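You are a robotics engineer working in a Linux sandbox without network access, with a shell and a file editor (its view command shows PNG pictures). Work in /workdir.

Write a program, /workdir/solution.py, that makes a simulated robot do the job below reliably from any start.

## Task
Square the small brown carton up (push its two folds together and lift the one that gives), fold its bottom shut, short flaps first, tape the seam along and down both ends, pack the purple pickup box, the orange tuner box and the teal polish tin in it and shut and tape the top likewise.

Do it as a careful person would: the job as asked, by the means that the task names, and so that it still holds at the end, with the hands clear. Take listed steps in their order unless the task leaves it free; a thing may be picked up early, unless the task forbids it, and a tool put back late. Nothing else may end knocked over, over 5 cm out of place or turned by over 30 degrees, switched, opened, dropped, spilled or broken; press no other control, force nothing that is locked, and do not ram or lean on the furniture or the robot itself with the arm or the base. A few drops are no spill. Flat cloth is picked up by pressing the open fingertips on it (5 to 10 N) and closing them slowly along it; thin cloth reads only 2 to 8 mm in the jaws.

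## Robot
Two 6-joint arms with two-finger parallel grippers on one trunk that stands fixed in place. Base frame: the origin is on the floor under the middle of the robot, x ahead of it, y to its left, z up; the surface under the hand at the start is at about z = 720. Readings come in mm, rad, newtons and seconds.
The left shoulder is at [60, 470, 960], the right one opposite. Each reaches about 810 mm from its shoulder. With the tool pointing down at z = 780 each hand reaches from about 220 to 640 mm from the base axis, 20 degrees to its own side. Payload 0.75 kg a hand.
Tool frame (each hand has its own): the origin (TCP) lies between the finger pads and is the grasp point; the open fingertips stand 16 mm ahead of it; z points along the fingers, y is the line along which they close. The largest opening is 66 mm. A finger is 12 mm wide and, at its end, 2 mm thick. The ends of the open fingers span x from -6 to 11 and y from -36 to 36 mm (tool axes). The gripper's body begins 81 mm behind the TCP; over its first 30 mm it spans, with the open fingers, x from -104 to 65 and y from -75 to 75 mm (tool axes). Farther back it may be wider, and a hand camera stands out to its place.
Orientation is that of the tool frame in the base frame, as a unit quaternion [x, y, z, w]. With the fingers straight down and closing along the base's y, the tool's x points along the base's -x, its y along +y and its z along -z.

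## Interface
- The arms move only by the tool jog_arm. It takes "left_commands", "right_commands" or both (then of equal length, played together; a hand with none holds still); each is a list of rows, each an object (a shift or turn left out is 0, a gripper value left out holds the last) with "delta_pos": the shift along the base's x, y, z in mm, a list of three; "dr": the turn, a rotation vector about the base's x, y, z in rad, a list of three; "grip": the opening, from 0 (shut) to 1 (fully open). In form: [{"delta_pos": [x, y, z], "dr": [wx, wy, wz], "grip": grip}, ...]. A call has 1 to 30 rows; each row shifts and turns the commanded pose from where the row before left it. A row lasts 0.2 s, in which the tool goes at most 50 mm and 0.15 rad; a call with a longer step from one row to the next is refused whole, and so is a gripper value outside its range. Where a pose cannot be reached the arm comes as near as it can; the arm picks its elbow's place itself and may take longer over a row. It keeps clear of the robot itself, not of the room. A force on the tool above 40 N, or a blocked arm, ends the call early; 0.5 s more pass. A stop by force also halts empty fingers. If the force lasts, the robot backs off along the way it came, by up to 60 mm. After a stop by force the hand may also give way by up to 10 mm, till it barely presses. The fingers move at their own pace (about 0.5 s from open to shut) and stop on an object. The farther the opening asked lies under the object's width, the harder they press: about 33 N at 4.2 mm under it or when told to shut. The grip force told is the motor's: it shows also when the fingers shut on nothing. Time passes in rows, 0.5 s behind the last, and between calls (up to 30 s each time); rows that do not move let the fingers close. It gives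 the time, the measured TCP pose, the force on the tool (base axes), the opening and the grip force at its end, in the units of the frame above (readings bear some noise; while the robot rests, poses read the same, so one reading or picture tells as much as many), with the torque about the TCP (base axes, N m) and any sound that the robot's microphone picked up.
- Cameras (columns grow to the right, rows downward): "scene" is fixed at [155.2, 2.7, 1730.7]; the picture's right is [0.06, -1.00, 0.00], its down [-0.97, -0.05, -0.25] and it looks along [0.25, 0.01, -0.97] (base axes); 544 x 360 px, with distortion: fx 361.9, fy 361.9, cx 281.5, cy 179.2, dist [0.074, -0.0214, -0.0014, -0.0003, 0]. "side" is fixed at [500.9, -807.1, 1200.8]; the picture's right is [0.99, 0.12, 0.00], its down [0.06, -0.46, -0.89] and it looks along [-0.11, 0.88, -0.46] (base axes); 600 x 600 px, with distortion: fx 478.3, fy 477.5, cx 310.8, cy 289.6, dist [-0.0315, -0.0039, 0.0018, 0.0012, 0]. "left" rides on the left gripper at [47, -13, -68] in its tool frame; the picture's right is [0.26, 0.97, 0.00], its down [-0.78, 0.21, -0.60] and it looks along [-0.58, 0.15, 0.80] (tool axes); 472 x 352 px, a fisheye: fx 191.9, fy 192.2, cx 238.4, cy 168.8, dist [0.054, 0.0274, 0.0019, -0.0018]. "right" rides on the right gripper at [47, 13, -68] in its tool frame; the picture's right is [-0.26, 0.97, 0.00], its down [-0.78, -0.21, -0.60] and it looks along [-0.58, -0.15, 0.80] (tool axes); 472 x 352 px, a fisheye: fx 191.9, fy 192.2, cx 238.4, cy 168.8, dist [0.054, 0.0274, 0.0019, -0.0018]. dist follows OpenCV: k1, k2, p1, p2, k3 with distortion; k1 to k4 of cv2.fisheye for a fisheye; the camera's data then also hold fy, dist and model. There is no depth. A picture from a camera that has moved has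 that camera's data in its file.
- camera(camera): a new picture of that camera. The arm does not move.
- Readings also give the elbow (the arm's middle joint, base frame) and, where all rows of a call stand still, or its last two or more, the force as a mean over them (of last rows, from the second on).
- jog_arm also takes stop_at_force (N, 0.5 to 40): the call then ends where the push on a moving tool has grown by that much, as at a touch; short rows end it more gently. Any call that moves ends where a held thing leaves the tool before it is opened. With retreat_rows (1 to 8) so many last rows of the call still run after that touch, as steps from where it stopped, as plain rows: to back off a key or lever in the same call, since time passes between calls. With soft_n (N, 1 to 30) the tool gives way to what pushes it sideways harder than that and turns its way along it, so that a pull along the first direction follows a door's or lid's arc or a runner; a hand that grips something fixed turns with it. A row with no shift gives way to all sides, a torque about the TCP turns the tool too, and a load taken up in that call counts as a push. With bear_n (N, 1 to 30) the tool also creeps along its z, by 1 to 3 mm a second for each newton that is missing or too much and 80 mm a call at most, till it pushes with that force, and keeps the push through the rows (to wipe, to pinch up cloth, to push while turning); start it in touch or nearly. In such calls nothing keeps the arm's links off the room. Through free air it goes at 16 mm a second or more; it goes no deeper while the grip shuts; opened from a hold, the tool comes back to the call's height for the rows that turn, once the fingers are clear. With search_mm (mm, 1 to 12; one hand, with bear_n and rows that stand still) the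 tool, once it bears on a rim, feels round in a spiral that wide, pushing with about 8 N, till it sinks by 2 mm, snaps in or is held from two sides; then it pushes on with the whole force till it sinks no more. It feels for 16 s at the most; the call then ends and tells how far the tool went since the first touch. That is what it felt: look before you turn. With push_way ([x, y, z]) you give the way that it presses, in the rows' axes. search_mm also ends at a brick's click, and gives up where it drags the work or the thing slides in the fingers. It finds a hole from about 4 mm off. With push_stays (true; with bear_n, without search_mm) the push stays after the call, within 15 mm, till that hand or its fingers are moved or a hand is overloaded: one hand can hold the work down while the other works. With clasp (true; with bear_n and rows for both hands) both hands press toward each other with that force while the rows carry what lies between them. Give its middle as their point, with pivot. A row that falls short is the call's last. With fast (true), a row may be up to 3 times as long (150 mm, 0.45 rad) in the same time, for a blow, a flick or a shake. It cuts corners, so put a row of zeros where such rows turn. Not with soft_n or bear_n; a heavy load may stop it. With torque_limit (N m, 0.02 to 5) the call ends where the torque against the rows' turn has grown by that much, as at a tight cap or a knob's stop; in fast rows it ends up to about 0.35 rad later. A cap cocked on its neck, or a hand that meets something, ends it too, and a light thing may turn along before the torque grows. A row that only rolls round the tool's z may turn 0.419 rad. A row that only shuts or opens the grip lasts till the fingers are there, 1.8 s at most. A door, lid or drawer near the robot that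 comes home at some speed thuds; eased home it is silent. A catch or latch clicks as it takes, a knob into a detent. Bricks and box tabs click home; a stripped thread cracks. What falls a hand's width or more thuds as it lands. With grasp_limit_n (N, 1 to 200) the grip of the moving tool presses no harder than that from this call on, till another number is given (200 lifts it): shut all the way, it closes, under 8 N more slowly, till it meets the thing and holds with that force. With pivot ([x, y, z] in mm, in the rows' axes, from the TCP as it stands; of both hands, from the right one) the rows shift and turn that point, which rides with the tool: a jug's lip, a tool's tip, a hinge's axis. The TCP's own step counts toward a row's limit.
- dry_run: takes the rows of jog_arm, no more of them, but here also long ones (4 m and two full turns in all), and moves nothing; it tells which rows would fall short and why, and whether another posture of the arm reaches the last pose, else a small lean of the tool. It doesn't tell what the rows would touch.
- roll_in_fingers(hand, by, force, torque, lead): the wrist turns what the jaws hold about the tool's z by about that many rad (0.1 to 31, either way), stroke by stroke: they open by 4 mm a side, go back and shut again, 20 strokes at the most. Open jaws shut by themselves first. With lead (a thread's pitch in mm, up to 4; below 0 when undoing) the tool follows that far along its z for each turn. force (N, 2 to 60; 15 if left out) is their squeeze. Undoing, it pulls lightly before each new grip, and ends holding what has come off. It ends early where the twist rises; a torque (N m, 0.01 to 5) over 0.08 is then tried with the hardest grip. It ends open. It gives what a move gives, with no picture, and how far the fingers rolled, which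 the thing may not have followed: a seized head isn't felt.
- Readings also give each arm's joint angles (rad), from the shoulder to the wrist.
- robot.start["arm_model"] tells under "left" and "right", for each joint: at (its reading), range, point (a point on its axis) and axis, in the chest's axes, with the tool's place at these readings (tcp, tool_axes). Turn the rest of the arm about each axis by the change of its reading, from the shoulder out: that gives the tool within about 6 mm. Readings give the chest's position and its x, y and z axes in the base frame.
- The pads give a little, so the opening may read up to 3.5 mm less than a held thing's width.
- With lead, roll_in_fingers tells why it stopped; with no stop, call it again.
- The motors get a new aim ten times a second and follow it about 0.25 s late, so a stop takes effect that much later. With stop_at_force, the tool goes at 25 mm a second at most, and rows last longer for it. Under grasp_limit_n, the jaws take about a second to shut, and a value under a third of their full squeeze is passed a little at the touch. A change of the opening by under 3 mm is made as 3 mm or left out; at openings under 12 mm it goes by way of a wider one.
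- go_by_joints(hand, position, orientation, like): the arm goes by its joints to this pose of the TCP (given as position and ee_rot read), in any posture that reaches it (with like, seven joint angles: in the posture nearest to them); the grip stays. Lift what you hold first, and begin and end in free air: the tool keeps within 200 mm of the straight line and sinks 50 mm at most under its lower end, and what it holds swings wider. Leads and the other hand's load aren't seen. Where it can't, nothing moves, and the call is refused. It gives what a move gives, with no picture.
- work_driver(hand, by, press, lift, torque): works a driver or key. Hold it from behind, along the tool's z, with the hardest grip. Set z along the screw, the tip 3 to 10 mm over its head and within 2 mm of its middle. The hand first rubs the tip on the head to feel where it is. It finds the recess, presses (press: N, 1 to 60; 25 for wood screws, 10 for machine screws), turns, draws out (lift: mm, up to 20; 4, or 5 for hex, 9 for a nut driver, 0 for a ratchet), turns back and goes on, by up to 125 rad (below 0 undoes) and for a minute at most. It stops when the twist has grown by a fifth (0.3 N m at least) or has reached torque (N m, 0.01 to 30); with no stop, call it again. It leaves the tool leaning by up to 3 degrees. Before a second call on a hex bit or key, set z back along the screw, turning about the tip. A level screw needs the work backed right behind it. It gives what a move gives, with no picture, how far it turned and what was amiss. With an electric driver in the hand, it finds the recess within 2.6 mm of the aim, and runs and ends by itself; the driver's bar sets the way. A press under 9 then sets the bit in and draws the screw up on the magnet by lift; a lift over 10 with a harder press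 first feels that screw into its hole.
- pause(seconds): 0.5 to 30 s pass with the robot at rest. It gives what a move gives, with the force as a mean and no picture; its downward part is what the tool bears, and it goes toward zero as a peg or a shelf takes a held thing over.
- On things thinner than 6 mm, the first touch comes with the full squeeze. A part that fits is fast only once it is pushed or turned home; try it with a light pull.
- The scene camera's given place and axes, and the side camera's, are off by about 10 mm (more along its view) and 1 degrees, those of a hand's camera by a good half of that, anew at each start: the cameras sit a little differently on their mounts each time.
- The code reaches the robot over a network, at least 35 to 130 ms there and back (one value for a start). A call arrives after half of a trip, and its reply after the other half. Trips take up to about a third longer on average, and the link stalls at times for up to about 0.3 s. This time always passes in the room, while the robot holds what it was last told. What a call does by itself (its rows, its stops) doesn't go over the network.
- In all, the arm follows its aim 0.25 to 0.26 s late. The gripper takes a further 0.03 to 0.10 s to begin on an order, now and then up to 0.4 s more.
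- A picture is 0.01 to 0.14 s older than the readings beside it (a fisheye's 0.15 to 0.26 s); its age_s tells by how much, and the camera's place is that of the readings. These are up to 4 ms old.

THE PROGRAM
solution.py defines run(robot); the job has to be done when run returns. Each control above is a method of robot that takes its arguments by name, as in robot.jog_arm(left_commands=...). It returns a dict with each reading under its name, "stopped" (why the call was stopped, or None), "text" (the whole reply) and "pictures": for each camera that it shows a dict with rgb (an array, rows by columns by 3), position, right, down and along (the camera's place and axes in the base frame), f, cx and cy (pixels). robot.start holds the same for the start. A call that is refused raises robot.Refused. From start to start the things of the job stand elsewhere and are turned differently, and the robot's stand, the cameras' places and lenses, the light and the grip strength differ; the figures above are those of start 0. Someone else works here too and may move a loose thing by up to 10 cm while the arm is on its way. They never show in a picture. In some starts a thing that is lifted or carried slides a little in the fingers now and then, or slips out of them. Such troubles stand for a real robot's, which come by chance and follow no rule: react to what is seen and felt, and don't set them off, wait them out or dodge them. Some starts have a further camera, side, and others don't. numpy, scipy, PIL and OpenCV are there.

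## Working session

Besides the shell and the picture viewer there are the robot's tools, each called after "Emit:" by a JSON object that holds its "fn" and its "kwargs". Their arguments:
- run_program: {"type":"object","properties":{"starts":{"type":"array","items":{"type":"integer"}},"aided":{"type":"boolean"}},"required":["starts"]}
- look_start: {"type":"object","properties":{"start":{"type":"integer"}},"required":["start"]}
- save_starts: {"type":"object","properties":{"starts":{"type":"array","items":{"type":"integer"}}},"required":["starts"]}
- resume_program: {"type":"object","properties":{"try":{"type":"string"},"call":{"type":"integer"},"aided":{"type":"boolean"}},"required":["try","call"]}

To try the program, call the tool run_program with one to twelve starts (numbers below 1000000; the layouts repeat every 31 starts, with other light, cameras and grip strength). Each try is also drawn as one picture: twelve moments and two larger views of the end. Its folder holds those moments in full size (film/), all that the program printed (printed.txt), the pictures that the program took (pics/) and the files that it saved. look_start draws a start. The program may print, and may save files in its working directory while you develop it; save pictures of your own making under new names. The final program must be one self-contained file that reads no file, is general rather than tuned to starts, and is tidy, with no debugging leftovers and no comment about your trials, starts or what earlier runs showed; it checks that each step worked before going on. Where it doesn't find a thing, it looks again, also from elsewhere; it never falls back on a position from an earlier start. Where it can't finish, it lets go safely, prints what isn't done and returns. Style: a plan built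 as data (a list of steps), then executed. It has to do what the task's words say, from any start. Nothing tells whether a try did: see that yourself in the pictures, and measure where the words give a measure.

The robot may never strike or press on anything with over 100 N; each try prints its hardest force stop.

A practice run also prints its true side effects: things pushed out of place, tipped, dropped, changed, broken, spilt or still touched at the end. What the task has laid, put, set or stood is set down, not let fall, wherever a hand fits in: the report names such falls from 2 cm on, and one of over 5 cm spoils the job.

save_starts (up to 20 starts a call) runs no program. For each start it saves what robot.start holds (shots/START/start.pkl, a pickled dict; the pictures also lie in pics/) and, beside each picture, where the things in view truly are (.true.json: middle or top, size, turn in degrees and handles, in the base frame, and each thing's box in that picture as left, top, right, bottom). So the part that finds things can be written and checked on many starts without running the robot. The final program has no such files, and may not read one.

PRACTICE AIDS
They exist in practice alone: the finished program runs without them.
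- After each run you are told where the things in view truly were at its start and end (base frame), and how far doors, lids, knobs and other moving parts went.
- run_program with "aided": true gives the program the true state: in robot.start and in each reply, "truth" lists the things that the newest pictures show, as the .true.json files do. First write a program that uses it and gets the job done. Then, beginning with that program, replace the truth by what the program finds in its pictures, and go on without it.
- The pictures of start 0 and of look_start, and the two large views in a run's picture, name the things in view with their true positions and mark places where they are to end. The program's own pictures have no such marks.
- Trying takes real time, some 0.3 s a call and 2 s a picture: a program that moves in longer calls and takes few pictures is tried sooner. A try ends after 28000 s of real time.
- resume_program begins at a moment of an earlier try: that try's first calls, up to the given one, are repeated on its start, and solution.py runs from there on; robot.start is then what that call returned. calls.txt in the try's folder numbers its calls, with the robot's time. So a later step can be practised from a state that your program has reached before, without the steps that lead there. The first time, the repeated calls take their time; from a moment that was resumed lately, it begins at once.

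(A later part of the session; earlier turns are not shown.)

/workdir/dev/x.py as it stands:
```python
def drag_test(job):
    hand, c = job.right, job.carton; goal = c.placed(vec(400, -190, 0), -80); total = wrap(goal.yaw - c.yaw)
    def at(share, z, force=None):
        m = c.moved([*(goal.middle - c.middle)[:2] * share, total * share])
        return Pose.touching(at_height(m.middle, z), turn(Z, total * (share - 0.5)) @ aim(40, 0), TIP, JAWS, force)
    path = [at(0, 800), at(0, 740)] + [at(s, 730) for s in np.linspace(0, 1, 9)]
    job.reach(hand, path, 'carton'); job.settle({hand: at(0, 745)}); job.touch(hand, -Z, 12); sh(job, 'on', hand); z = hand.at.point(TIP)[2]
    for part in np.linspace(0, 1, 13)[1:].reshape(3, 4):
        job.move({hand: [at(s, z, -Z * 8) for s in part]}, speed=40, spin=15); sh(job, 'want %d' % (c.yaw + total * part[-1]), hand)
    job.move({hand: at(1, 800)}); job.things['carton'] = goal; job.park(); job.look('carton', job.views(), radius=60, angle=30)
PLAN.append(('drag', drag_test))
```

```bash
cd /workdir; ls; wc -l src/*.py dev/*.py; cat mk.sh; cat src/a_geometry.py src/b_arm.py
```

```text
__pycache__
b.sh
build.sh
dev
mk.sh
pics
runs
shots
solution.py
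src
start0
tools
view
    88 src/a_geometry.py
   297 src/b_arm.py
   257 src/c_vision.py
   165 src/d_things.py
   183 src/e_sight.py
   159 src/f_job.py
     8 src/y_plan.py
    98 src/z_dev.py
    38 dev/aid.py
    34 dev/cam.py
    16 dev/e.py
   192 dev/lib.py
    11 dev/model.py
   225 dev/steps.py
    11 dev/x.py
  1782 total
#!/bin/bash
cd /workdir; cat src/[a-z]_*.py dev/x.py > solution.py; python3 -m py_compile solution.py
import re
from dataclasses import dataclass, replace
from itertools import product

import cv2
import numpy as np
from scipy.spatial.transform import Rotation

# ---------------------------------------------------------------------------------------------------------------------
# Geometry. Lengths are in mm, forces in N, and angles in degrees except those of joints.
# ---------------------------------------------------------------------------------------------------------------------
X, Y, Z = np.eye(3)
TABLE = 720.0


def vec(*values):
    return np.array(values, float)


def norm(v):
    return np.linalg.norm(v, axis=-1)


def unit(v):
    return v / (norm(v)[..., None] + 1e-12)


def sind(angle):
    return np.sin(np.radians(angle))


def cosd(angle):
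    return np.cos(np.radians(angle))


def wrap(angle, full=360.0):
    return (angle + full / 2) % full - full / 2


def heading(angle):
    return vec(cosd(angle), sind(angle), 0)


def azimuth(v):
    return np.degrees(np.arctan2(v[1], v[0]))


def at_height(p, z):
    return vec(p[0], p[1], z)


def rotation(v):
    """The matrix of a rotation vector in degrees."""
    return cv2.Rodrigues(np.radians(np.asarray(v, float)))[0]


def turn(axis, angle):
    return rotation(unit(axis) * angle)


def turn_between(a, b):
    """The rotation vector, in degrees, that takes the axes a to the axes b."""
    return Rotation.from_matrix(b @ a.T).as_rotvec(degrees=True)


def aim(toward, tilt, roll=0):
    """Tool axes that point down, tilted toward an azimuth and then rolled about the fingers."""
    return turn(Z, toward) @ turn(Y, 180 - tilt) @ turn(Z, roll)


CORNERS = np.array(list(product((-1, 1), repeat=3)), float)
BOX_FACES = [[0, 1, 3, 2], [4, 5, 7, 6], [0, 1, 5, 4], [2, 3, 7, 6], [0, 2, 6, 4], [1, 3, 7, 5]]
BOX_EDGES = [(i, j) for i in range(8) for j in range(i) if i ^ j in (1, 2, 4)]


@dataclass
class Box:
    middle: np.ndarray
    axes: np.ndarray
    size: np.ndarray

    def corners(self):
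        return self.middle + CORNERS * self.size / 2 @ self.axes.T

    def distance(self, points):
        """From the surface to the points; below zero inside."""
        d = np.abs((points - self.middle) @ self.axes) - self.size / 2
        return norm(np.maximum(d, 0)) + np.minimum(d.max(axis=-1), 0)


# ---------------------------------------------------------------------------------------------------------------------
# The arms: kinematics, bulk and motion. Poses are true ones; the joints' zero errors are taken out on the way in and out.
# ---------------------------------------------------------------------------------------------------------------------
UPPER_ARM, FOREARM, WRIST, ELBOW_SET = 305.9, 300.0, 199.8, 0.1965
LOWEST, HIGHEST = vec(-3.0, -1.76, 0.09, -3.0, -1.78, -3.0), vec(3.0, 1.168, 3.05, 3.0, 2.145, 3.0)
STIFFNESS = vec(75, 265, 227, 40, 120, 11) * 1000
JAWS = 66.0
TIP, TIP_LOW, TIP_HIGH = vec(2.5, 0, 16), vec(9, 0, 16), vec(-4, 0, 16)
PLATE = Box(vec(-60, 0, 777), np.eye(3), vec(480, 1300, 114))


class Trouble(Exception):
    """A step went wrong in a way that a fresh attempt may mend."""


@dataclass
class Pose:
    """A pose of the tool, with the opening in mm and the force that it is to exert at a point of the tool."""
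    p: np.ndarray
    R: np.ndarray
    gap: float = None
    force: np.ndarray = None
    contact: np.ndarray = None

    @classmethod
    def touching(cls, point, R, contact=TIP, gap=None, force=None):
        return cls(point - R @ contact, R, gap, force, contact)

    def __add__(self, shift):
        return replace(self, p=self.p + shift)

    def point(self, local):
        return self.p + self.R @ local


def spin(axis, angles):
    """Matrices of turns, in radians, about the y axis (1) or the z axis (2)."""
    i, j = (axis + 1) % 3, (axis + 2) % 3
    m = np.zeros(np.shape(angles) + (3, 3))
    m[..., axis, axis], m[..., i, i], m[..., j, j] = 1, np.cos(angles), np.cos(angles)
    m[..., j, i], m[..., i, j] = np.sin(angles), -np.sin(angles)
    return m


def in_between(poses, step=25, angle=6):
    """Places and axes at short steps along straight moves through the poses."""
    places, axes = [poses[0].p], [poses[0].R]
    for a, b in zip(poses, poses[1:]):
        turned = turn_between(a.R, b.R)
        count = int(max(norm(b.p - a.p) / step, norm(turned) / angle)) + 1
        for share in np.arange(1, count + 1) / count:
            places.append(a.p + (b.p - a.p) * share)
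            axes.append(rotation(turned * share) @ a.R)
    return np.array(places), np.array(axes)


def gripper_parts(gap, side):
    """Corner points, in the tool's axes, of the fingers, the rail, the two cameras and the motor."""
    def block(xs, ys, zs):
        return list(product(xs, ys, zs))

    fingers = [sum((block((2.5 - w, 2.5 + w), (s * gap / 2, s * (gap / 2 + t)), [z])
                    for z, w, t in ((16, 6.5, 2), (-17, 17, 12), (-50, 28, 22), (-81, 28, 30))), []) for s in (1, -1)]
    mount = [(x, y, z) for x, z in ((-101, -96), (-63, -113), (-111, -117), (-73, -140), (-30, -140)) for y in (-22, 22)]
    return [np.array(part, float) for part in (
        *fingers, block((-35, 35), (-75, -25, 25, 75), (-81, -111)), mount,
        block((29, 65), (-13 * side - 18, -13 * side + 18), (-50, -86)), block((-32, 32), (-35, 35), (-125, -170)))]


class Hand:
    def __init__(self, name):
        self.name, self.side = name, 1 if name == 'left' else -1
        self.shoulder = vec(60, 470 * self.side, 960)
        self.zero_error, self.mount_error, self.slack = np.zeros(6), np.zeros(6), np.zeros(3)
        self.load = np.zeros((0, 3))
        self.reading = self.sent = self.at = self.joints = self.force = self.gap = None

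    def read(self, reply):
        def value(key):
            return np.array(reply[f'{self.name}_{key}'], float)

        self.reading = Pose(value('position'), Rotation.from_quat(value('ee_rot')).as_matrix())
        self.joints = value('joint angles')[[0, 1, 3, 4, 5, 6]] + self.zero_error
        self.force, self.gap = value('ft_force'), float(value('opening'))
        true, told = self.pose(self.joints), self.pose(self.joints - self.zero_error)
        self.at = Pose(self.reading.p + true.p - told.p, true.R @ told.R.T @ self.reading.R)

    def links(self, q):
        """Elbow, wrist, TCP and the axes of forearm, wrist and tool at the joint angles."""
        base = spin(2, -self.side * q[..., 0])
        elbow = self.shoulder + (base @ spin(1, q[..., 1] + ELBOW_SET))[..., 2] * UPPER_ARM
        forearm = base @ spin(1, q[..., 1] + q[..., 2])
        wrist, rolled = elbow + forearm[..., 2] * FOREARM, forearm @ spin(2, -self.side * q[..., 3])
        tool = rolled @ spin(1, q[..., 4]) @ spin(2, -self.side * q[..., 5])
        return elbow, wrist, wrist + tool[..., 2] * WRIST, forearm, rolled, tool

    def pose(self, q):
        links = self.links(q)
        return Pose(links[2], links[5])

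    def solve(self, places, axes, flipped):
        """Joint angles for a run of poses, with the wrist bent one way or the other, and the reach left over in mm."""
        w = places - axes[..., 2] * WRIST - self.shoulder
        toward, span = np.arctan2(w[:, 1], w[:, 0]), norm(w)
        bend = np.arccos(np.clip((span ** 2 - UPPER_ARM ** 2 - FOREARM ** 2) / (2 * UPPER_ARM * FOREARM), -1, 0.995))
        lift = np.arctan2(norm(w[:, :2]), w[:, 2]) - np.arctan2(FOREARM * np.sin(bend), UPPER_ARM + FOREARM * np.cos(bend))
        m = (spin(2, toward) @ spin(1, lift + bend)).transpose(0, 2, 1) @ axes
        s = -1 if flipped else 1
        q = np.column_stack([-self.side * toward, lift - ELBOW_SET, bend + ELBOW_SET,
                             -self.side * np.arctan2(s * m[:, 1, 2], s * m[:, 0, 2]),
                             s * np.arccos(np.clip(m[:, 2, 2], -1, 1)),
                             -self.side * np.arctan2(s * m[:, 2, 1], -s * m[:, 2, 0])])
        return np.unwrap(q, axis=0), 600 - span

    def joints_near(self, pose, near):
        options = [self.solve(pose.p[None], pose.R[None], flipped)[0][0] for flipped in (False, True)]
        return min((near + wrap(q - near, 2 * np.pi) for q in options), key=lambda q: np.abs(q - near).sum())

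    def track(self, poses, flipped):
        """The joint angles along the poses, and the least room that they leave to a joint's end or a wild swing."""
        q, spare = self.solve(*in_between(poses), flipped)
        told = q - self.zero_error
        jump = np.abs(np.diff(q, axis=0, prepend=q[:1])).max()
        return q, min((told - LOWEST).min(), (HIGHEST - told).min(), spare.min() / 100, 0.7 - jump)

    def bulk(self, q, gap=JAWS):
        """Points on the gripper, its load and the forearm for each row of joint angles, and how thick each is."""
        elbow, wrist, tcp, _, _, tool = self.links(q)
        local = np.concatenate(gripper_parts(gap, self.side) + [self.load])
        arm = [wrist + (elbow - wrist) * share for share in np.linspace(0, 1, 6)]
        points = np.concatenate([tcp[:, None] + local @ tool.transpose(0, 2, 1), np.stack(arm, 1)], 1)
        return points, np.r_[np.zeros(len(local)), np.full(6, 42)]

    def clearance(self, q, boxes, gap=JAWS):
        """How near the arm comes to any of the boxes, for each row of joint angles."""
        points, thick = self.bulk(q, gap)
        return np.min([(box.distance(points) - thick).min(1) for box in [PLATE, *boxes]], axis=0)

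    def boxes(self, q=None):
        """The gripper and forearm as obstacles for the other arm."""
        elbow, wrist, tcp, forearm, _, tool = self.links(self.joints if q is None else q)
        parts = gripper_parts(JAWS, self.side) + [self.load] * bool(len(self.load))
        return [Box(tcp + tool @ (part.max(0) + part.min(0)) / 2, tool, np.ptp(part, axis=0)) for part in parts] + [
            Box((elbow + wrist) / 2, forearm, vec(80, 80, FOREARM + 80))]

    def command(self, goal, near):
        """What to ask for so that the soft arm comes to rest at the goal and exerts its force; and the joint angles."""
        q = self.joints_near(goal + self.slack, near)
        give = np.zeros(6)
        if goal.force is not None:
            elbow, wrist, _, forearm, rolled, tool = self.links(q)
            axes = [-self.side * Z, forearm[:, 1], forearm[:, 1], -self.side * forearm[:, 2], rolled[:, 1],
                    -self.side * tool[:, 2]]
            point = goal.p if goal.contact is None else goal.point(goal.contact)
            levers = point - np.array([self.shoulder, self.shoulder, elbow, wrist, wrist, wrist])
            give = (np.cross(levers, goal.force) * axes).sum(1) / STIFFNESS
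        return replace(self.pose(q + give - self.zero_error), gap=goal.gap), q


class Rig:
    """Both arms. Moves take a dict from a hand to a pose or a list of poses."""

    def __init__(self, robot):
        self.robot, self.left, self.right = robot, Hand('left'), Hand('right')
        self.hands, self.reply, self.sounds = (self.left, self.right), robot.start, ''
        for hand in self.hands:
            hand.read(robot.start)
            hand.sent = hand.reading

    def other(self, hand):
        return self.right if hand is self.left else self.left

    def call(self, name, **arguments):
        reply = getattr(self.robot, name)(**arguments)
        if 'left_position' in reply:
            self.reply = reply
            for hand in self.hands:
                hand.read(reply)
        self.sounds += ' '.join(re.findall(r'heard: (.*)', reply['text']))
        return reply

    def wait(self, seconds):
        self.call('pause', seconds=seconds)

    def send(self, paths, speed=150, spin=35, **options):
        """Play commanded poses, the hands in step. True if a touch that was asked for ended the move."""
        rows = {hand: [hand.sent] for hand in paths}
        for i in range(max(map(len, paths.values()))):
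            legs = {hand: (rows[hand][-1], path[min(i, len(path) - 1)]) for hand, path in paths.items()}
            seconds = max(max(norm(b.p - a.p) / speed, norm(turn_between(a.R, b.R)) / spin) for a, b in legs.values())
            count = max(1, int(np.ceil(seconds / 0.2 - 0.01)))
            for hand, (a, b) in legs.items():
                rows[hand] += [Pose(a.p + (b.p - a.p) * share, rotation(turn_between(a.R, b.R) * share) @ a.R, b.gap)
                               for share in np.arange(1, count + 1) / count]
        for first in range(0, len(rows[next(iter(rows))]) - 1, 30):
            parts = {hand: poses[first:first + 31] for hand, poses in rows.items()}
            reply = self.call('jog_arm', **options, **{f'{hand.name}_commands': [
                {'delta_pos': (b.p - a.p).tolist(), 'dr': np.radians(turn_between(a.R, b.R)).tolist(),
                 **({} if b.gap is None else {'grip': float(np.clip(b.gap / JAWS, 0, 1))})}
                for a, b in zip(part, part[1:])] for hand, part in parts.items()})
            short = re.search(r'out of reach[^\n]*?row (\d+)', reply['text'])
            touched = re.search(r'row (\d+).*as was asked', reply['stopped'] or '')
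            for hand, part in parts.items():
                if touched:
                    a, b = part[int(touched[1]) - 1:][:2]
                    way = unit(b.p - a.p)
                    hand.sent = Pose(a.p + way * ((hand.reading.p - a.p) @ way), b.R)
                elif reply['stopped'] or f'{hand.name} hand out of reach' in reply['text']:
                    hand.sent = hand.reading
                else:
                    hand.sent = replace(part[int(short[1]) if short else -1], gap=None)
            if touched:
                return True
            if reply['stopped'] or short:
                raise Trouble(reply['stopped'] or 'a pose was out of reach')
        return False

    def move(self, goals, **options):
        paths = {}
        for hand, poses in goals.items():
            paths[hand], q = [], hand.joints
            for pose in poses if isinstance(poses, list) else [poses]:
                command, q = hand.command(pose, q)
                paths[hand].append(command)
        return self.send(paths, **options)

    def shift(self, shifts, **options):
        return self.send({hand: [hand.sent + by] for hand, by in shifts.items()}, **options)

    def grip(self, gaps, **options):
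        self.send({hand: [replace(hand.sent, gap=gap)] for hand, gap in gaps.items()}, **options)

    def settle(self, goals, within=2.0, rounds=3, **options):
        """Move through free air, then take up the sag and friction that the readings show."""
        self.move(goals, **options)
        ends = {hand: poses[-1] if isinstance(poses, list) else poses for hand, poses in goals.items()}
        for _ in range(rounds):
            off = {hand: end for hand, end in ends.items() if norm(end.p - hand.at.p) > within}
            if not off:
                break
            for hand, end in off.items():
                hand.slack = np.clip(hand.slack + end.p - hand.at.p, -25, 25)
            self.move(off, speed=60)

    def touch(self, hand, way, expected, beyond=12, force=3):
        """Feel along the way for something that should lie so far ahead. A stop well short of it is only friction."""
        start = hand.at.p
        for _ in range(3):
            left = expected + beyond - (hand.at.p - start) @ way
            if not self.shift({hand: way * (left + 6)}, speed=12, stop_at_force=force):
                return False
            if (hand.at.p - start) @ way > expected - 8:
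                break
            force += 1.5
        return True

    def routes(self, hand, goal, boxes):
        """Ways by the joints to the goal's joint angles, with the shoulder drawn back more or less, the best first."""
        boxes, found = [*boxes, *self.other(hand).boxes(), Box(vec(500, 0, TABLE - 50), np.eye(3), vec(2e3, 3e3, 100))], []
        for lifts in product((0, 0.14, 0.3, 0.5), repeat=2):
            stops = [q - vec(0, lift, 0, 0, 0, 0) for q, lift in zip((hand.joints, goal), lifts)]
            legs = [np.linspace(a, b, int(np.abs(b - a).max() / 0.09) + 2)
                    for a, b in zip([hand.joints, *stops], [*stops, goal])]
            room = hand.clearance(np.concatenate(legs), boxes)
            gone = np.cumsum(np.abs(np.diff(np.concatenate(legs), axis=0, prepend=[hand.joints])).max(1))
            wanted = np.minimum(np.minimum(room[0] - 4 + gone * 60, room[-1] - 4 + (gone[-1] - gone) * 60), 40)
            flips = stops[0][4] * stops[1][4] < 0
            fault = max(0, (wanted - room).max(), flips * (70 - hand.clearance(legs[1], boxes).min()) / 2)
            found.append((fault + 4 * sum(lifts), fault, flips, legs))
        return [route[1:] for route in sorted(found, key=lambda route: route[0])]

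    def swing(self, hand, goal, boxes, gap=None, speed=220):
        """Go through free air to the goal's joint angles."""
        hand.slack = np.zeros(3)
        for fault, flips, legs in self.routes(hand, goal, boxes)[:6]:
            if fault > 28:
                break
            told = [[replace(hand.pose(q - hand.zero_error), gap=gap) for q in leg[1:]] for leg in legs]
            if not flips:
                self.send({hand: sum(told, [])}, speed=speed, spin=40)
                return
            self.send({hand: told[0]}, speed=speed, spin=40)
            try:
                end = told[1][-1]
                reply = self.call('go_by_joints', hand=hand.name, position=end.p.tolist(),
                                  orientation=Rotation.from_matrix(end.R).as_quat().tolist(),
                                  like=np.insert(legs[1][-1] - hand.zero_error, 2, 0).tolist())
            except self.robot.Refused:
                continue
            hand.sent = hand.reading if reply['stopped'] else replace(end, gap=None)
            if reply['stopped']:
                raise Trouble(reply['stopped'])
            self.send({hand: told[2]}, speed=speed, spin=40)
            return
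        raise Trouble(f'the {hand.name} arm finds no free way')
```

```bash
cd /workdir; cat src/f_job.py src/y_plan.py src/z_dev.py dev/x.py
```

```text
# ---------------------------------------------------------------------------------------------------------------------
# What is known of the bench, and the moves and looks that all steps share
# ---------------------------------------------------------------------------------------------------------------------
PARK = (285, 552, 1090, 20, 10, 0)
LOOKOUTS = [(450, 200, 920, -80, 50, 160), (280, -30, 940, 10, 25, -5), (330, 100, 970, -30, 20, 0),
            (420, 220, 920, -125, 35, -35), (270, -30, 930, 20, 50, -130), (260, 290, 920, -80, 30, -25)]


def posture(hand, row):
    """Joint angles for a row of x, y, z, azimuth, tilt and roll of the left hand; mirrored for the right one."""
    x, y, z, toward, tilt, roll = row
    return hand.track([Pose(vec(x, y * hand.side, z), aim(toward * hand.side, tilt, roll * hand.side))], False)[0][0]


def lack(have, ample):
    """A cost that is 0 where there is ample room and 1 where there is none."""
    return max(0.0, 1 - have / ample) ** 2


def strain(hand, poses, boxes):
    """The cost of following the poses past the boxes, and the joint angles to begin with."""
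    options = []
    for flipped in (False, True):
        q, room = hand.track(poses, flipped)
        cost = lack(room, 0.2) + 0.02 * (flipped != (hand.joints[4] < 0))
        gap = max(pose.gap or 0 for pose in poses)
        options.append((cost + (lack(hand.clearance(q[::2], boxes, gap).min(), 25) if cost < 4 else 0), q[0]))
    return min(options, key=lambda option: option[0])


def room_for(thing, boxes):
    """How far the thing keeps off the boxes."""
    corners = np.array([box.corners() for box in thing.boxes()])[:, BOX_EDGES]
    points = corners[:, :, :1] + (corners[:, :, 1:] - corners[:, :, :1]) * np.linspace(0, 1, 5)[:, None]
    return min(box.distance(points).min() for box in boxes)


def descend(cost, start, steps, rounds=3):
    """Values near the start at which the cost is low, by trying ever shorter steps along each of them."""
    best, values = cost(start), np.array(start, float)
    for size in 0.5 ** np.arange(rounds):
        for _ in range(8):
            tries = [values + step * size for step in np.concatenate([np.diag(steps), -np.diag(steps)])]
            costs = [cost(attempt) for attempt in tries]
            if min(costs) >= best:
                break
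            best, values = min(costs), tries[int(np.argmin(costs))]
    return best, values


class Job(Rig):
    def __init__(self, robot):
        super().__init__(robot)
        self.errors = {name: np.zeros(6) for name in ('scene', 'side') if name in robot.start['pictures']}
        self.things, self.leaflet = {}, []

    @property
    def carton(self):
        return self.things['carton']

    def obstacles(self, *but):
        return self.leaflet + [box for name, thing in self.things.items() if name not in but for box in thing.boxes()]

    def views(self, *hands, fixed=True):
        """New pictures from the hands' cameras and from those that stand still."""
        if hands:
            self.wait(0.5)
        return [view_of(self.call('camera', camera=name)['pictures'][name], name, self.hands, self.errors.get(name))
                for name in [*(self.errors if fixed else ()), *(hand.name for hand in hands)]]

    def park(self, *hands):
        for hand in hands or self.hands:
            if np.abs(posture(hand, PARK) - hand.joints).max() > 0.15:
                self.swing(hand, posture(hand, PARK), self.obstacles(), JAWS)

    def reach(self, hand, poses, *touched):
        """Go to the first pose in a posture from which the hand can follow the rest."""
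        cost, q = strain(hand, poses, self.obstacles(*touched))
        if cost > 1.6:
            raise Trouble(f'the {hand.name} hand has no room for its next move')
        self.swing(hand, q, self.obstacles(), poses[0].gap)

    def look(self, name, views, spread=(10, 10, 3), radius=0, angle=0):
        """Bring a thing's place up to date, searching so far round for it. False if it is not seen there."""
        thing, others = self.things[name], [other for key, other in self.things.items() if key not in (name, 'board')]
        starts = [np.zeros(3)]
        if radius:
            starts += sweep(thing, [view for view in views if not view.hand], radius, np.arange(-angle, angle + 1, 3))
        fits = [refine([thing.moved(start)], views, spread, others=others) for start in starts]
        (found,), result = max(fits, key=lambda found: found[1].score)
        seen = result.match > 0.36 and result.count > 12
        if seen:
            self.things[name] = found
        self.noted(name, found, result)
        return seen

    def noted(self, *what):
        pass

    def find(self, name, thing, around, radius):
        """Look for a thing that lies flat: from above, and failing that from the side and with the hands."""
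        def all_views():
            yield from self.views()
            for hand, row in product(self.hands, LOOKOUTS[1:3]):
                self.park(self.other(hand))
                self.swing(hand, posture(hand, row), self.obstacles(), JAWS)
                yield from self.views(hand, fixed=False)

        self.things.pop(name, None)
        for view in all_views():
            if self.spot_in(view, name, thing, around, radius):
                return
        raise Trouble(f'the {name} is not to be seen')

    def spot_in(self, view, name, thing, around, radius):
        usable = view.usable.copy()
        for box in self.obstacles('board', *(goods() if name == 'board' else ())):
            view.leave_out(box.corners(), 0)
        found, view.usable = spot(thing, view, around, radius), usable
        if found:
            self.things[name] = found
        return bool(found)


def survey(job):
    """Find all things, and learn from them where the cameras and the fingertips truly are."""
    job.things.clear()
    job.park()
    fixed = job.views()
    job.leaflet = find_leaflet(fixed[0])
    wanted = [('carton', flat_carton(), vec(400, -150, 0), 280), ('board', order_board(), vec(420, 200, 0), 280),
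              *((name, thing, vec(420, 200, 0), 330) for name, thing in goods().items()),
              ('gun', Gun(vec(0, 0, TABLE + 29), np.eye(3)), vec(400, -480, 0), 240)]
    for name, *search in wanted:
        if not job.spot_in(fixed[0], name, *search):
            job.find(name, *search)
            job.park()
    views = list(fixed)
    for hand in job.hands:
        for row in LOOKOUTS:
            job.swing(hand, posture(hand, row), job.obstacles(), JAWS)
            views += job.views(hand, fixed=False)
        job.park(hand)
    marks = ['carton', 'board', 'purple box', 'orange box']
    fitted, offs = calibrate([job.things[name] for name in marks], views, job.hands)
    if fixed[0] not in offs or min(sum(view.hand is hand for view in offs) for hand in job.hands) < 4:
        raise Trouble('the pictures do not agree with each other')
    job.errors = {view.name: offs[view] for view in fixed if view in offs}
    job.things.update(zip(marks, fitted))
    views = job.views()
    for name, *search in wanted:
        if name not in marks or not job.look(name, views):
            del job.things[name]
            if not job.spot_in(views[0], name, *search):
                job.find(name, *search)
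            job.look(name, views)
    job.gun_home = job.things['gun']


# ---------------------------------------------------------------------------------------------------------------------
# The plan
# ---------------------------------------------------------------------------------------------------------------------
PLAN = [
    ('look round and calibrate', survey),
]


# ===== development harness =====
import builtins, glob, io, os, pickle, time, traceback
np.set_printoptions(precision=1, suppress=True, linewidth=200)
def log(*a):
    t = ' '.join(str(np.round(x, 1)) if isinstance(x, (float, np.floating)) else str(x) for x in a)
    t = re.sub(r'\s+', ' ', t).replace('[ ', '[').replace(' ]', ']'); t = re.sub(r'\.([\] ])', r'\1', t).replace('-0 ', '0 ').replace('-0]', '0]')
    with open('log.txt', 'a') as f: builtins.print(SPY.n, t, file=f)
print = log
class _P(pickle.Pickler):
    def persistent_id(s, o):
        if isinstance(o, Spy): return 'robot'
        if isinstance(o, type) and globals().get(o.__name__) is o: return o.__name__
class _U(pickle.Unpickler):
    def persistent_load(s, i): return globals().get('SPY') if i == 'robot' else globals()[i]
def dumps(o): f = io.BytesIO(); _P(f).dump(o); return f.getvalue()
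def loads(b): return _U(io.BytesIO(b)).load()
class Spy:
    def __init__(s, robot): s.r, s.n, s.truth, s.start, s.Refused, s.job, s.shots = robot, 0, {}, robot.start, robot.Refused, None, []; s.take(robot.start)
    def take(s, r):
        for t in r.get('truth') or []:
            k = t['name'].replace('small brown ', ''); old = s.truth.get(k)
            if old and 'centre' in t and not k.startswith('carton ') and norm(vec(*t['centre']) - old['centre']) > 12 and getattr(s.job, 'handling', None) != k: s.moved = getattr(s, 'moved', []) + [(s.n, k)]
            s.truth[k] = dict(t, n=s.n)
    def __getattr__(s, name):
        if name not in ('jog_arm', 'camera', 'pause', 'go_by_joints'): raise AttributeError(name)
        def call(**k):
            try: r = getattr(s.r, name)(**k)
            except s.Refused as e: s.n += 1; log('  REFUSED', name, str(e)[:150]); raise
            s.n += 1; s.take(r)
            extra = [l for l in r['text'].split('\n') if l and not l.startswith(('clock', 'left_', 'right_', 'chest', 'left joints', 'right joints', 'stops so far', 'stopped in'))]
            if name != 'camera' and (extra or r['stopped'] and 'as was asked' not in r['stopped']): log('  !', (r['stopped'] or '')[:110], ' '.join(extra)[:160])
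            if name == 'camera' and s.job:
                pickle.dump((r['pictures'][k['camera']], s.truth, dumps(s.job.hands)), open('s%04d_%s.pkl' % (s.n, k['camera']), 'wb'))
            return r
        return call
NAMES = {'carton': 'carton', 'board': 'order board', 'purple box': 'purple pickup box', 'orange box': 'orange tuner box', 'tin': 'teal polish tin', 'gun': 'red tape gun'}
def true_carton(T, shear=90, still=False):
    T = {k[7:]: t for k, t in T.items() if k.startswith('carton ') and 'pivot' in t}
    n = max(t.get('n', 0) for t in T.values()); T = {k: t for k, t in T.items() if t.get('n', 0) == n or still}
    th = [180 - t['now'] if k == 'back wall' else t['now'] for k, t in T.items() if k.endswith('wall')]
    m = Carton(vec(0, 0, 0), np.eye(3), th[0] if th else shear, np.zeros((2, 4))); A, B = [], []; g = m.slant; o = np.cross(g, Z)
    for k, t in T.items():
        w = k.split()
        if w[1] == 'wall': p, ax = m.at(*{'right': (1, -1), 'back': (1, 1), 'left': (-1, 1)}[w[0]]), Z
        else:
            e = 1 if w[1] == 'bottom' else -1; m.bends[(e + 1) // 2, ['front', 'right', 'back', 'left'].index(w[0])] = t['now']
            p, ax = {'front': (m.at(0, -1, e * 50.5) - Y * 1.7, -X), 'back': (m.at(0, 1, e * 50.5) + Y * 1.7, X), 'right': (m.at(1, 0, e * 47) + o * 1.7, -g), 'left': (m.at(-1, 0, e * 47) - o * 1.7, g)}[w[0]]; ax = ax * e
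        A += [p - ax * 30, p + ax * 30]; B += [vec(*t['pivot']) - vec(*t['axis']) * 30, vec(*t['pivot']) + vec(*t['axis']) * 30]
    A, B = np.array(A), np.array(B); R = Rotation.align_vectors(B - B.mean(0), A - A.mean(0))[0].as_matrix()
    return Carton(B.mean(0) - R @ A.mean(0), R, m.shear, m.bends)
def true_things(t):
    out = {'carton': true_carton(t, still=True)}
    for k, o in {**goods(), 'board': Block(vec(0, 0, TABLE + 4.5), np.eye(3), vec(150, 290, 9), 'any'), 'gun': Gun(vec(0, 0, TABLE + 29), np.eye(3))}.items():
        if NAMES[k] in t: out[k] = o.placed(vec(*t[NAMES[k]]['centre']), t[NAMES[k]]['yaw'])
    return out

def gauge(job, p=None):
    if not hasattr(job, 'shift0'):
        T = true_things(SPY.truth); ks = [k for k in ('carton', 'board') if k in T]; job.shift0 = np.mean([(job.things[k].middle - T[k].middle) * (1, 1, 0) for k in ks[:1]], 0)
    return job.shift0
def truth_of(job, name):
    if name == 'carton': t = true_carton(SPY.truth, job.carton.shear)
    else:
        T = SPY.truth[NAMES[name]]; t = job.things[name].placed(vec(*T['centre']), T['yaw']); t.middle[2] = T['centre'][2]; t.tilt = T['tilt']
    t.middle = t.middle + getattr(job, 'shift0', 0); return t
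def told(c):
    tip = np.degrees(np.arccos(np.abs(c.axes[2]).max()))
    return 'C%s d%.0f%s th%.0f%s' % (c.middle.round().astype(int), c.yaw, ' tip%.0f' % tip if tip > 1.5 else '', c.shear, ''.join(' %s%s' % (n, b.round().astype(int)) for n, b in zip('TB', c.bends) if np.abs(b).max() > 2.5 and b.min() < 87))
def sh(job, tag='', *hands):
    log(tag, *['%s%s f%s%s' % (h.name[0], h.at.p.round(), h.force.round(), ' o%.0f' % h.gap if h.gap < 65 else '') for h in hands], told(truth_of(job, 'carton')) if SPY.truth else '')
def noted(job, name, found, result):
    if not SPY.truth or name != 'carton' and NAMES[name] not in SPY.truth: return log('  look', name, 'm%.2f n%d' % (result.match, result.count), told(found) if name == 'carton' else found.middle.round())
    if not hasattr(job, 'shift0'): return
    t = truth_of(job, name); e = np.r_[(found.middle - t.middle)[:2], 0 if name == 'tin' else wrap(found.yaw - t.yaw, 180)]
    log('  look', name, 'm%.2f n%d' % (result.match, result.count), 'err', e.round(), *(('th%.0f' % (found.shear - t.shear), (found.bends - t.bends)[t.upper_end].round(), told(t)) if name == 'carton' else ()))
Job.noted = noted
def run(robot):
    global SPY
    SPY = Spy(robot); job = SPY.job = Job(SPY); first = 0; marks = {}
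    for f in glob.glob('/workdir/runs/%s/marks.pkl' % globals().get('RESUME', 'none')):
        for n, (k, blob, truth) in pickle.load(open(f, 'rb')).items():
            old = loads(blob)
            if abs(old.reply['clock'] - robot.start['clock']) < 3 and all(norm(h.reading.p - g.reading.p) < 1 for h, g in zip(old.hands, job.hands)) and n:
                SPY.n, first, SPY.job, SPY.truth = n, k, old, {**truth, **{k: dict(t, n=n) for k, t in SPY.truth.items()}}; marks = {m: v for m, v in pickle.load(open(f, 'rb')).items() if m <= n}; log('resumed', f, k)
    job = SPY.job
    try:
        for k, (what, do, *arguments) in list(enumerate(PLAN))[first:globals().get('LAST')]:
            job.reply = {key: v for key, v in job.reply.items() if key != 'pictures'}; marks[SPY.n] = (k, dumps(job), dict(SPY.truth)); pickle.dump(marks, open('marks.pkl', 'wb'))
            t0 = time.process_time(); log('==', k, what, 't%d' % job.reply['clock'])
            (globals().get('attempt') if globals().get('RETRY') else lambda job, what, do, *a: do(job, *a))(job, what, do, *arguments)
            if k == 0 and SPY.truth:
                T = true_things(SPY.truth); gauge(job); log('  gauge', job.shift0, *[(n[0], np.r_[(t.middle - T[n].middle - job.shift0)[:2], 0 if n == 'tin' else wrap(t.yaw - T[n].yaw, 180)].round()) for n, t in job.things.items() if n in T])
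        job.reply = {key: v for key, v in job.reply.items() if key != 'pictures'}; marks[SPY.n] = (k + 1, dumps(job), dict(SPY.truth)); pickle.dump(marks, open('marks.pkl', 'wb'))
        log('== end t%d cpu%d' % (job.reply['clock'], time.process_time()), getattr(SPY, 'moved', ''))
    except Exception as e:
        log('FAILED', repr(e) if isinstance(e, Trouble) else traceback.format_exc()[-500:], [(f.name, f.lineno) for f in traceback.extract_tb(e.__traceback__)[2:5]], getattr(SPY, 'moved', '')); job.views(*job.hands); sh(job, '', *job.hands)
def drag_test(job):
    hand, c = job.right, job.carton; goal = c.placed(vec(400, -190, 0), -80); total = wrap(goal.yaw - c.yaw)
    def at(share, z, force=None):
        m = c.moved([*(goal.middle - c.middle)[:2] * share, total * share])
        return Pose.touching(at_height(m.middle, z), turn(Z, total * (share - 0.5)) @ aim(40, 0), TIP, JAWS, force)
    path = [at(0, 800), at(0, 740)] + [at(s, 730) for s in np.linspace(0, 1, 9)]
    job.reach(hand, path, 'carton'); job.settle({hand: at(0, 745)}); job.touch(hand, -Z, 12); sh(job, 'on', hand); z = hand.at.point(TIP)[2]
    for part in np.linspace(0, 1, 13)[1:].reshape(3, 4):
        job.move({hand: [at(s, z, -Z * 8) for s in part]}, speed=40, spin=15); sh(job, 'want %d' % (c.yaw + total * part[-1]), hand)
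    job.move({hand: at(1, 800)}); job.things['carton'] = goal; job.park(); job.look('carton', job.views(), radius=60, angle=30)
PLAN.append(('drag', drag_test))
```

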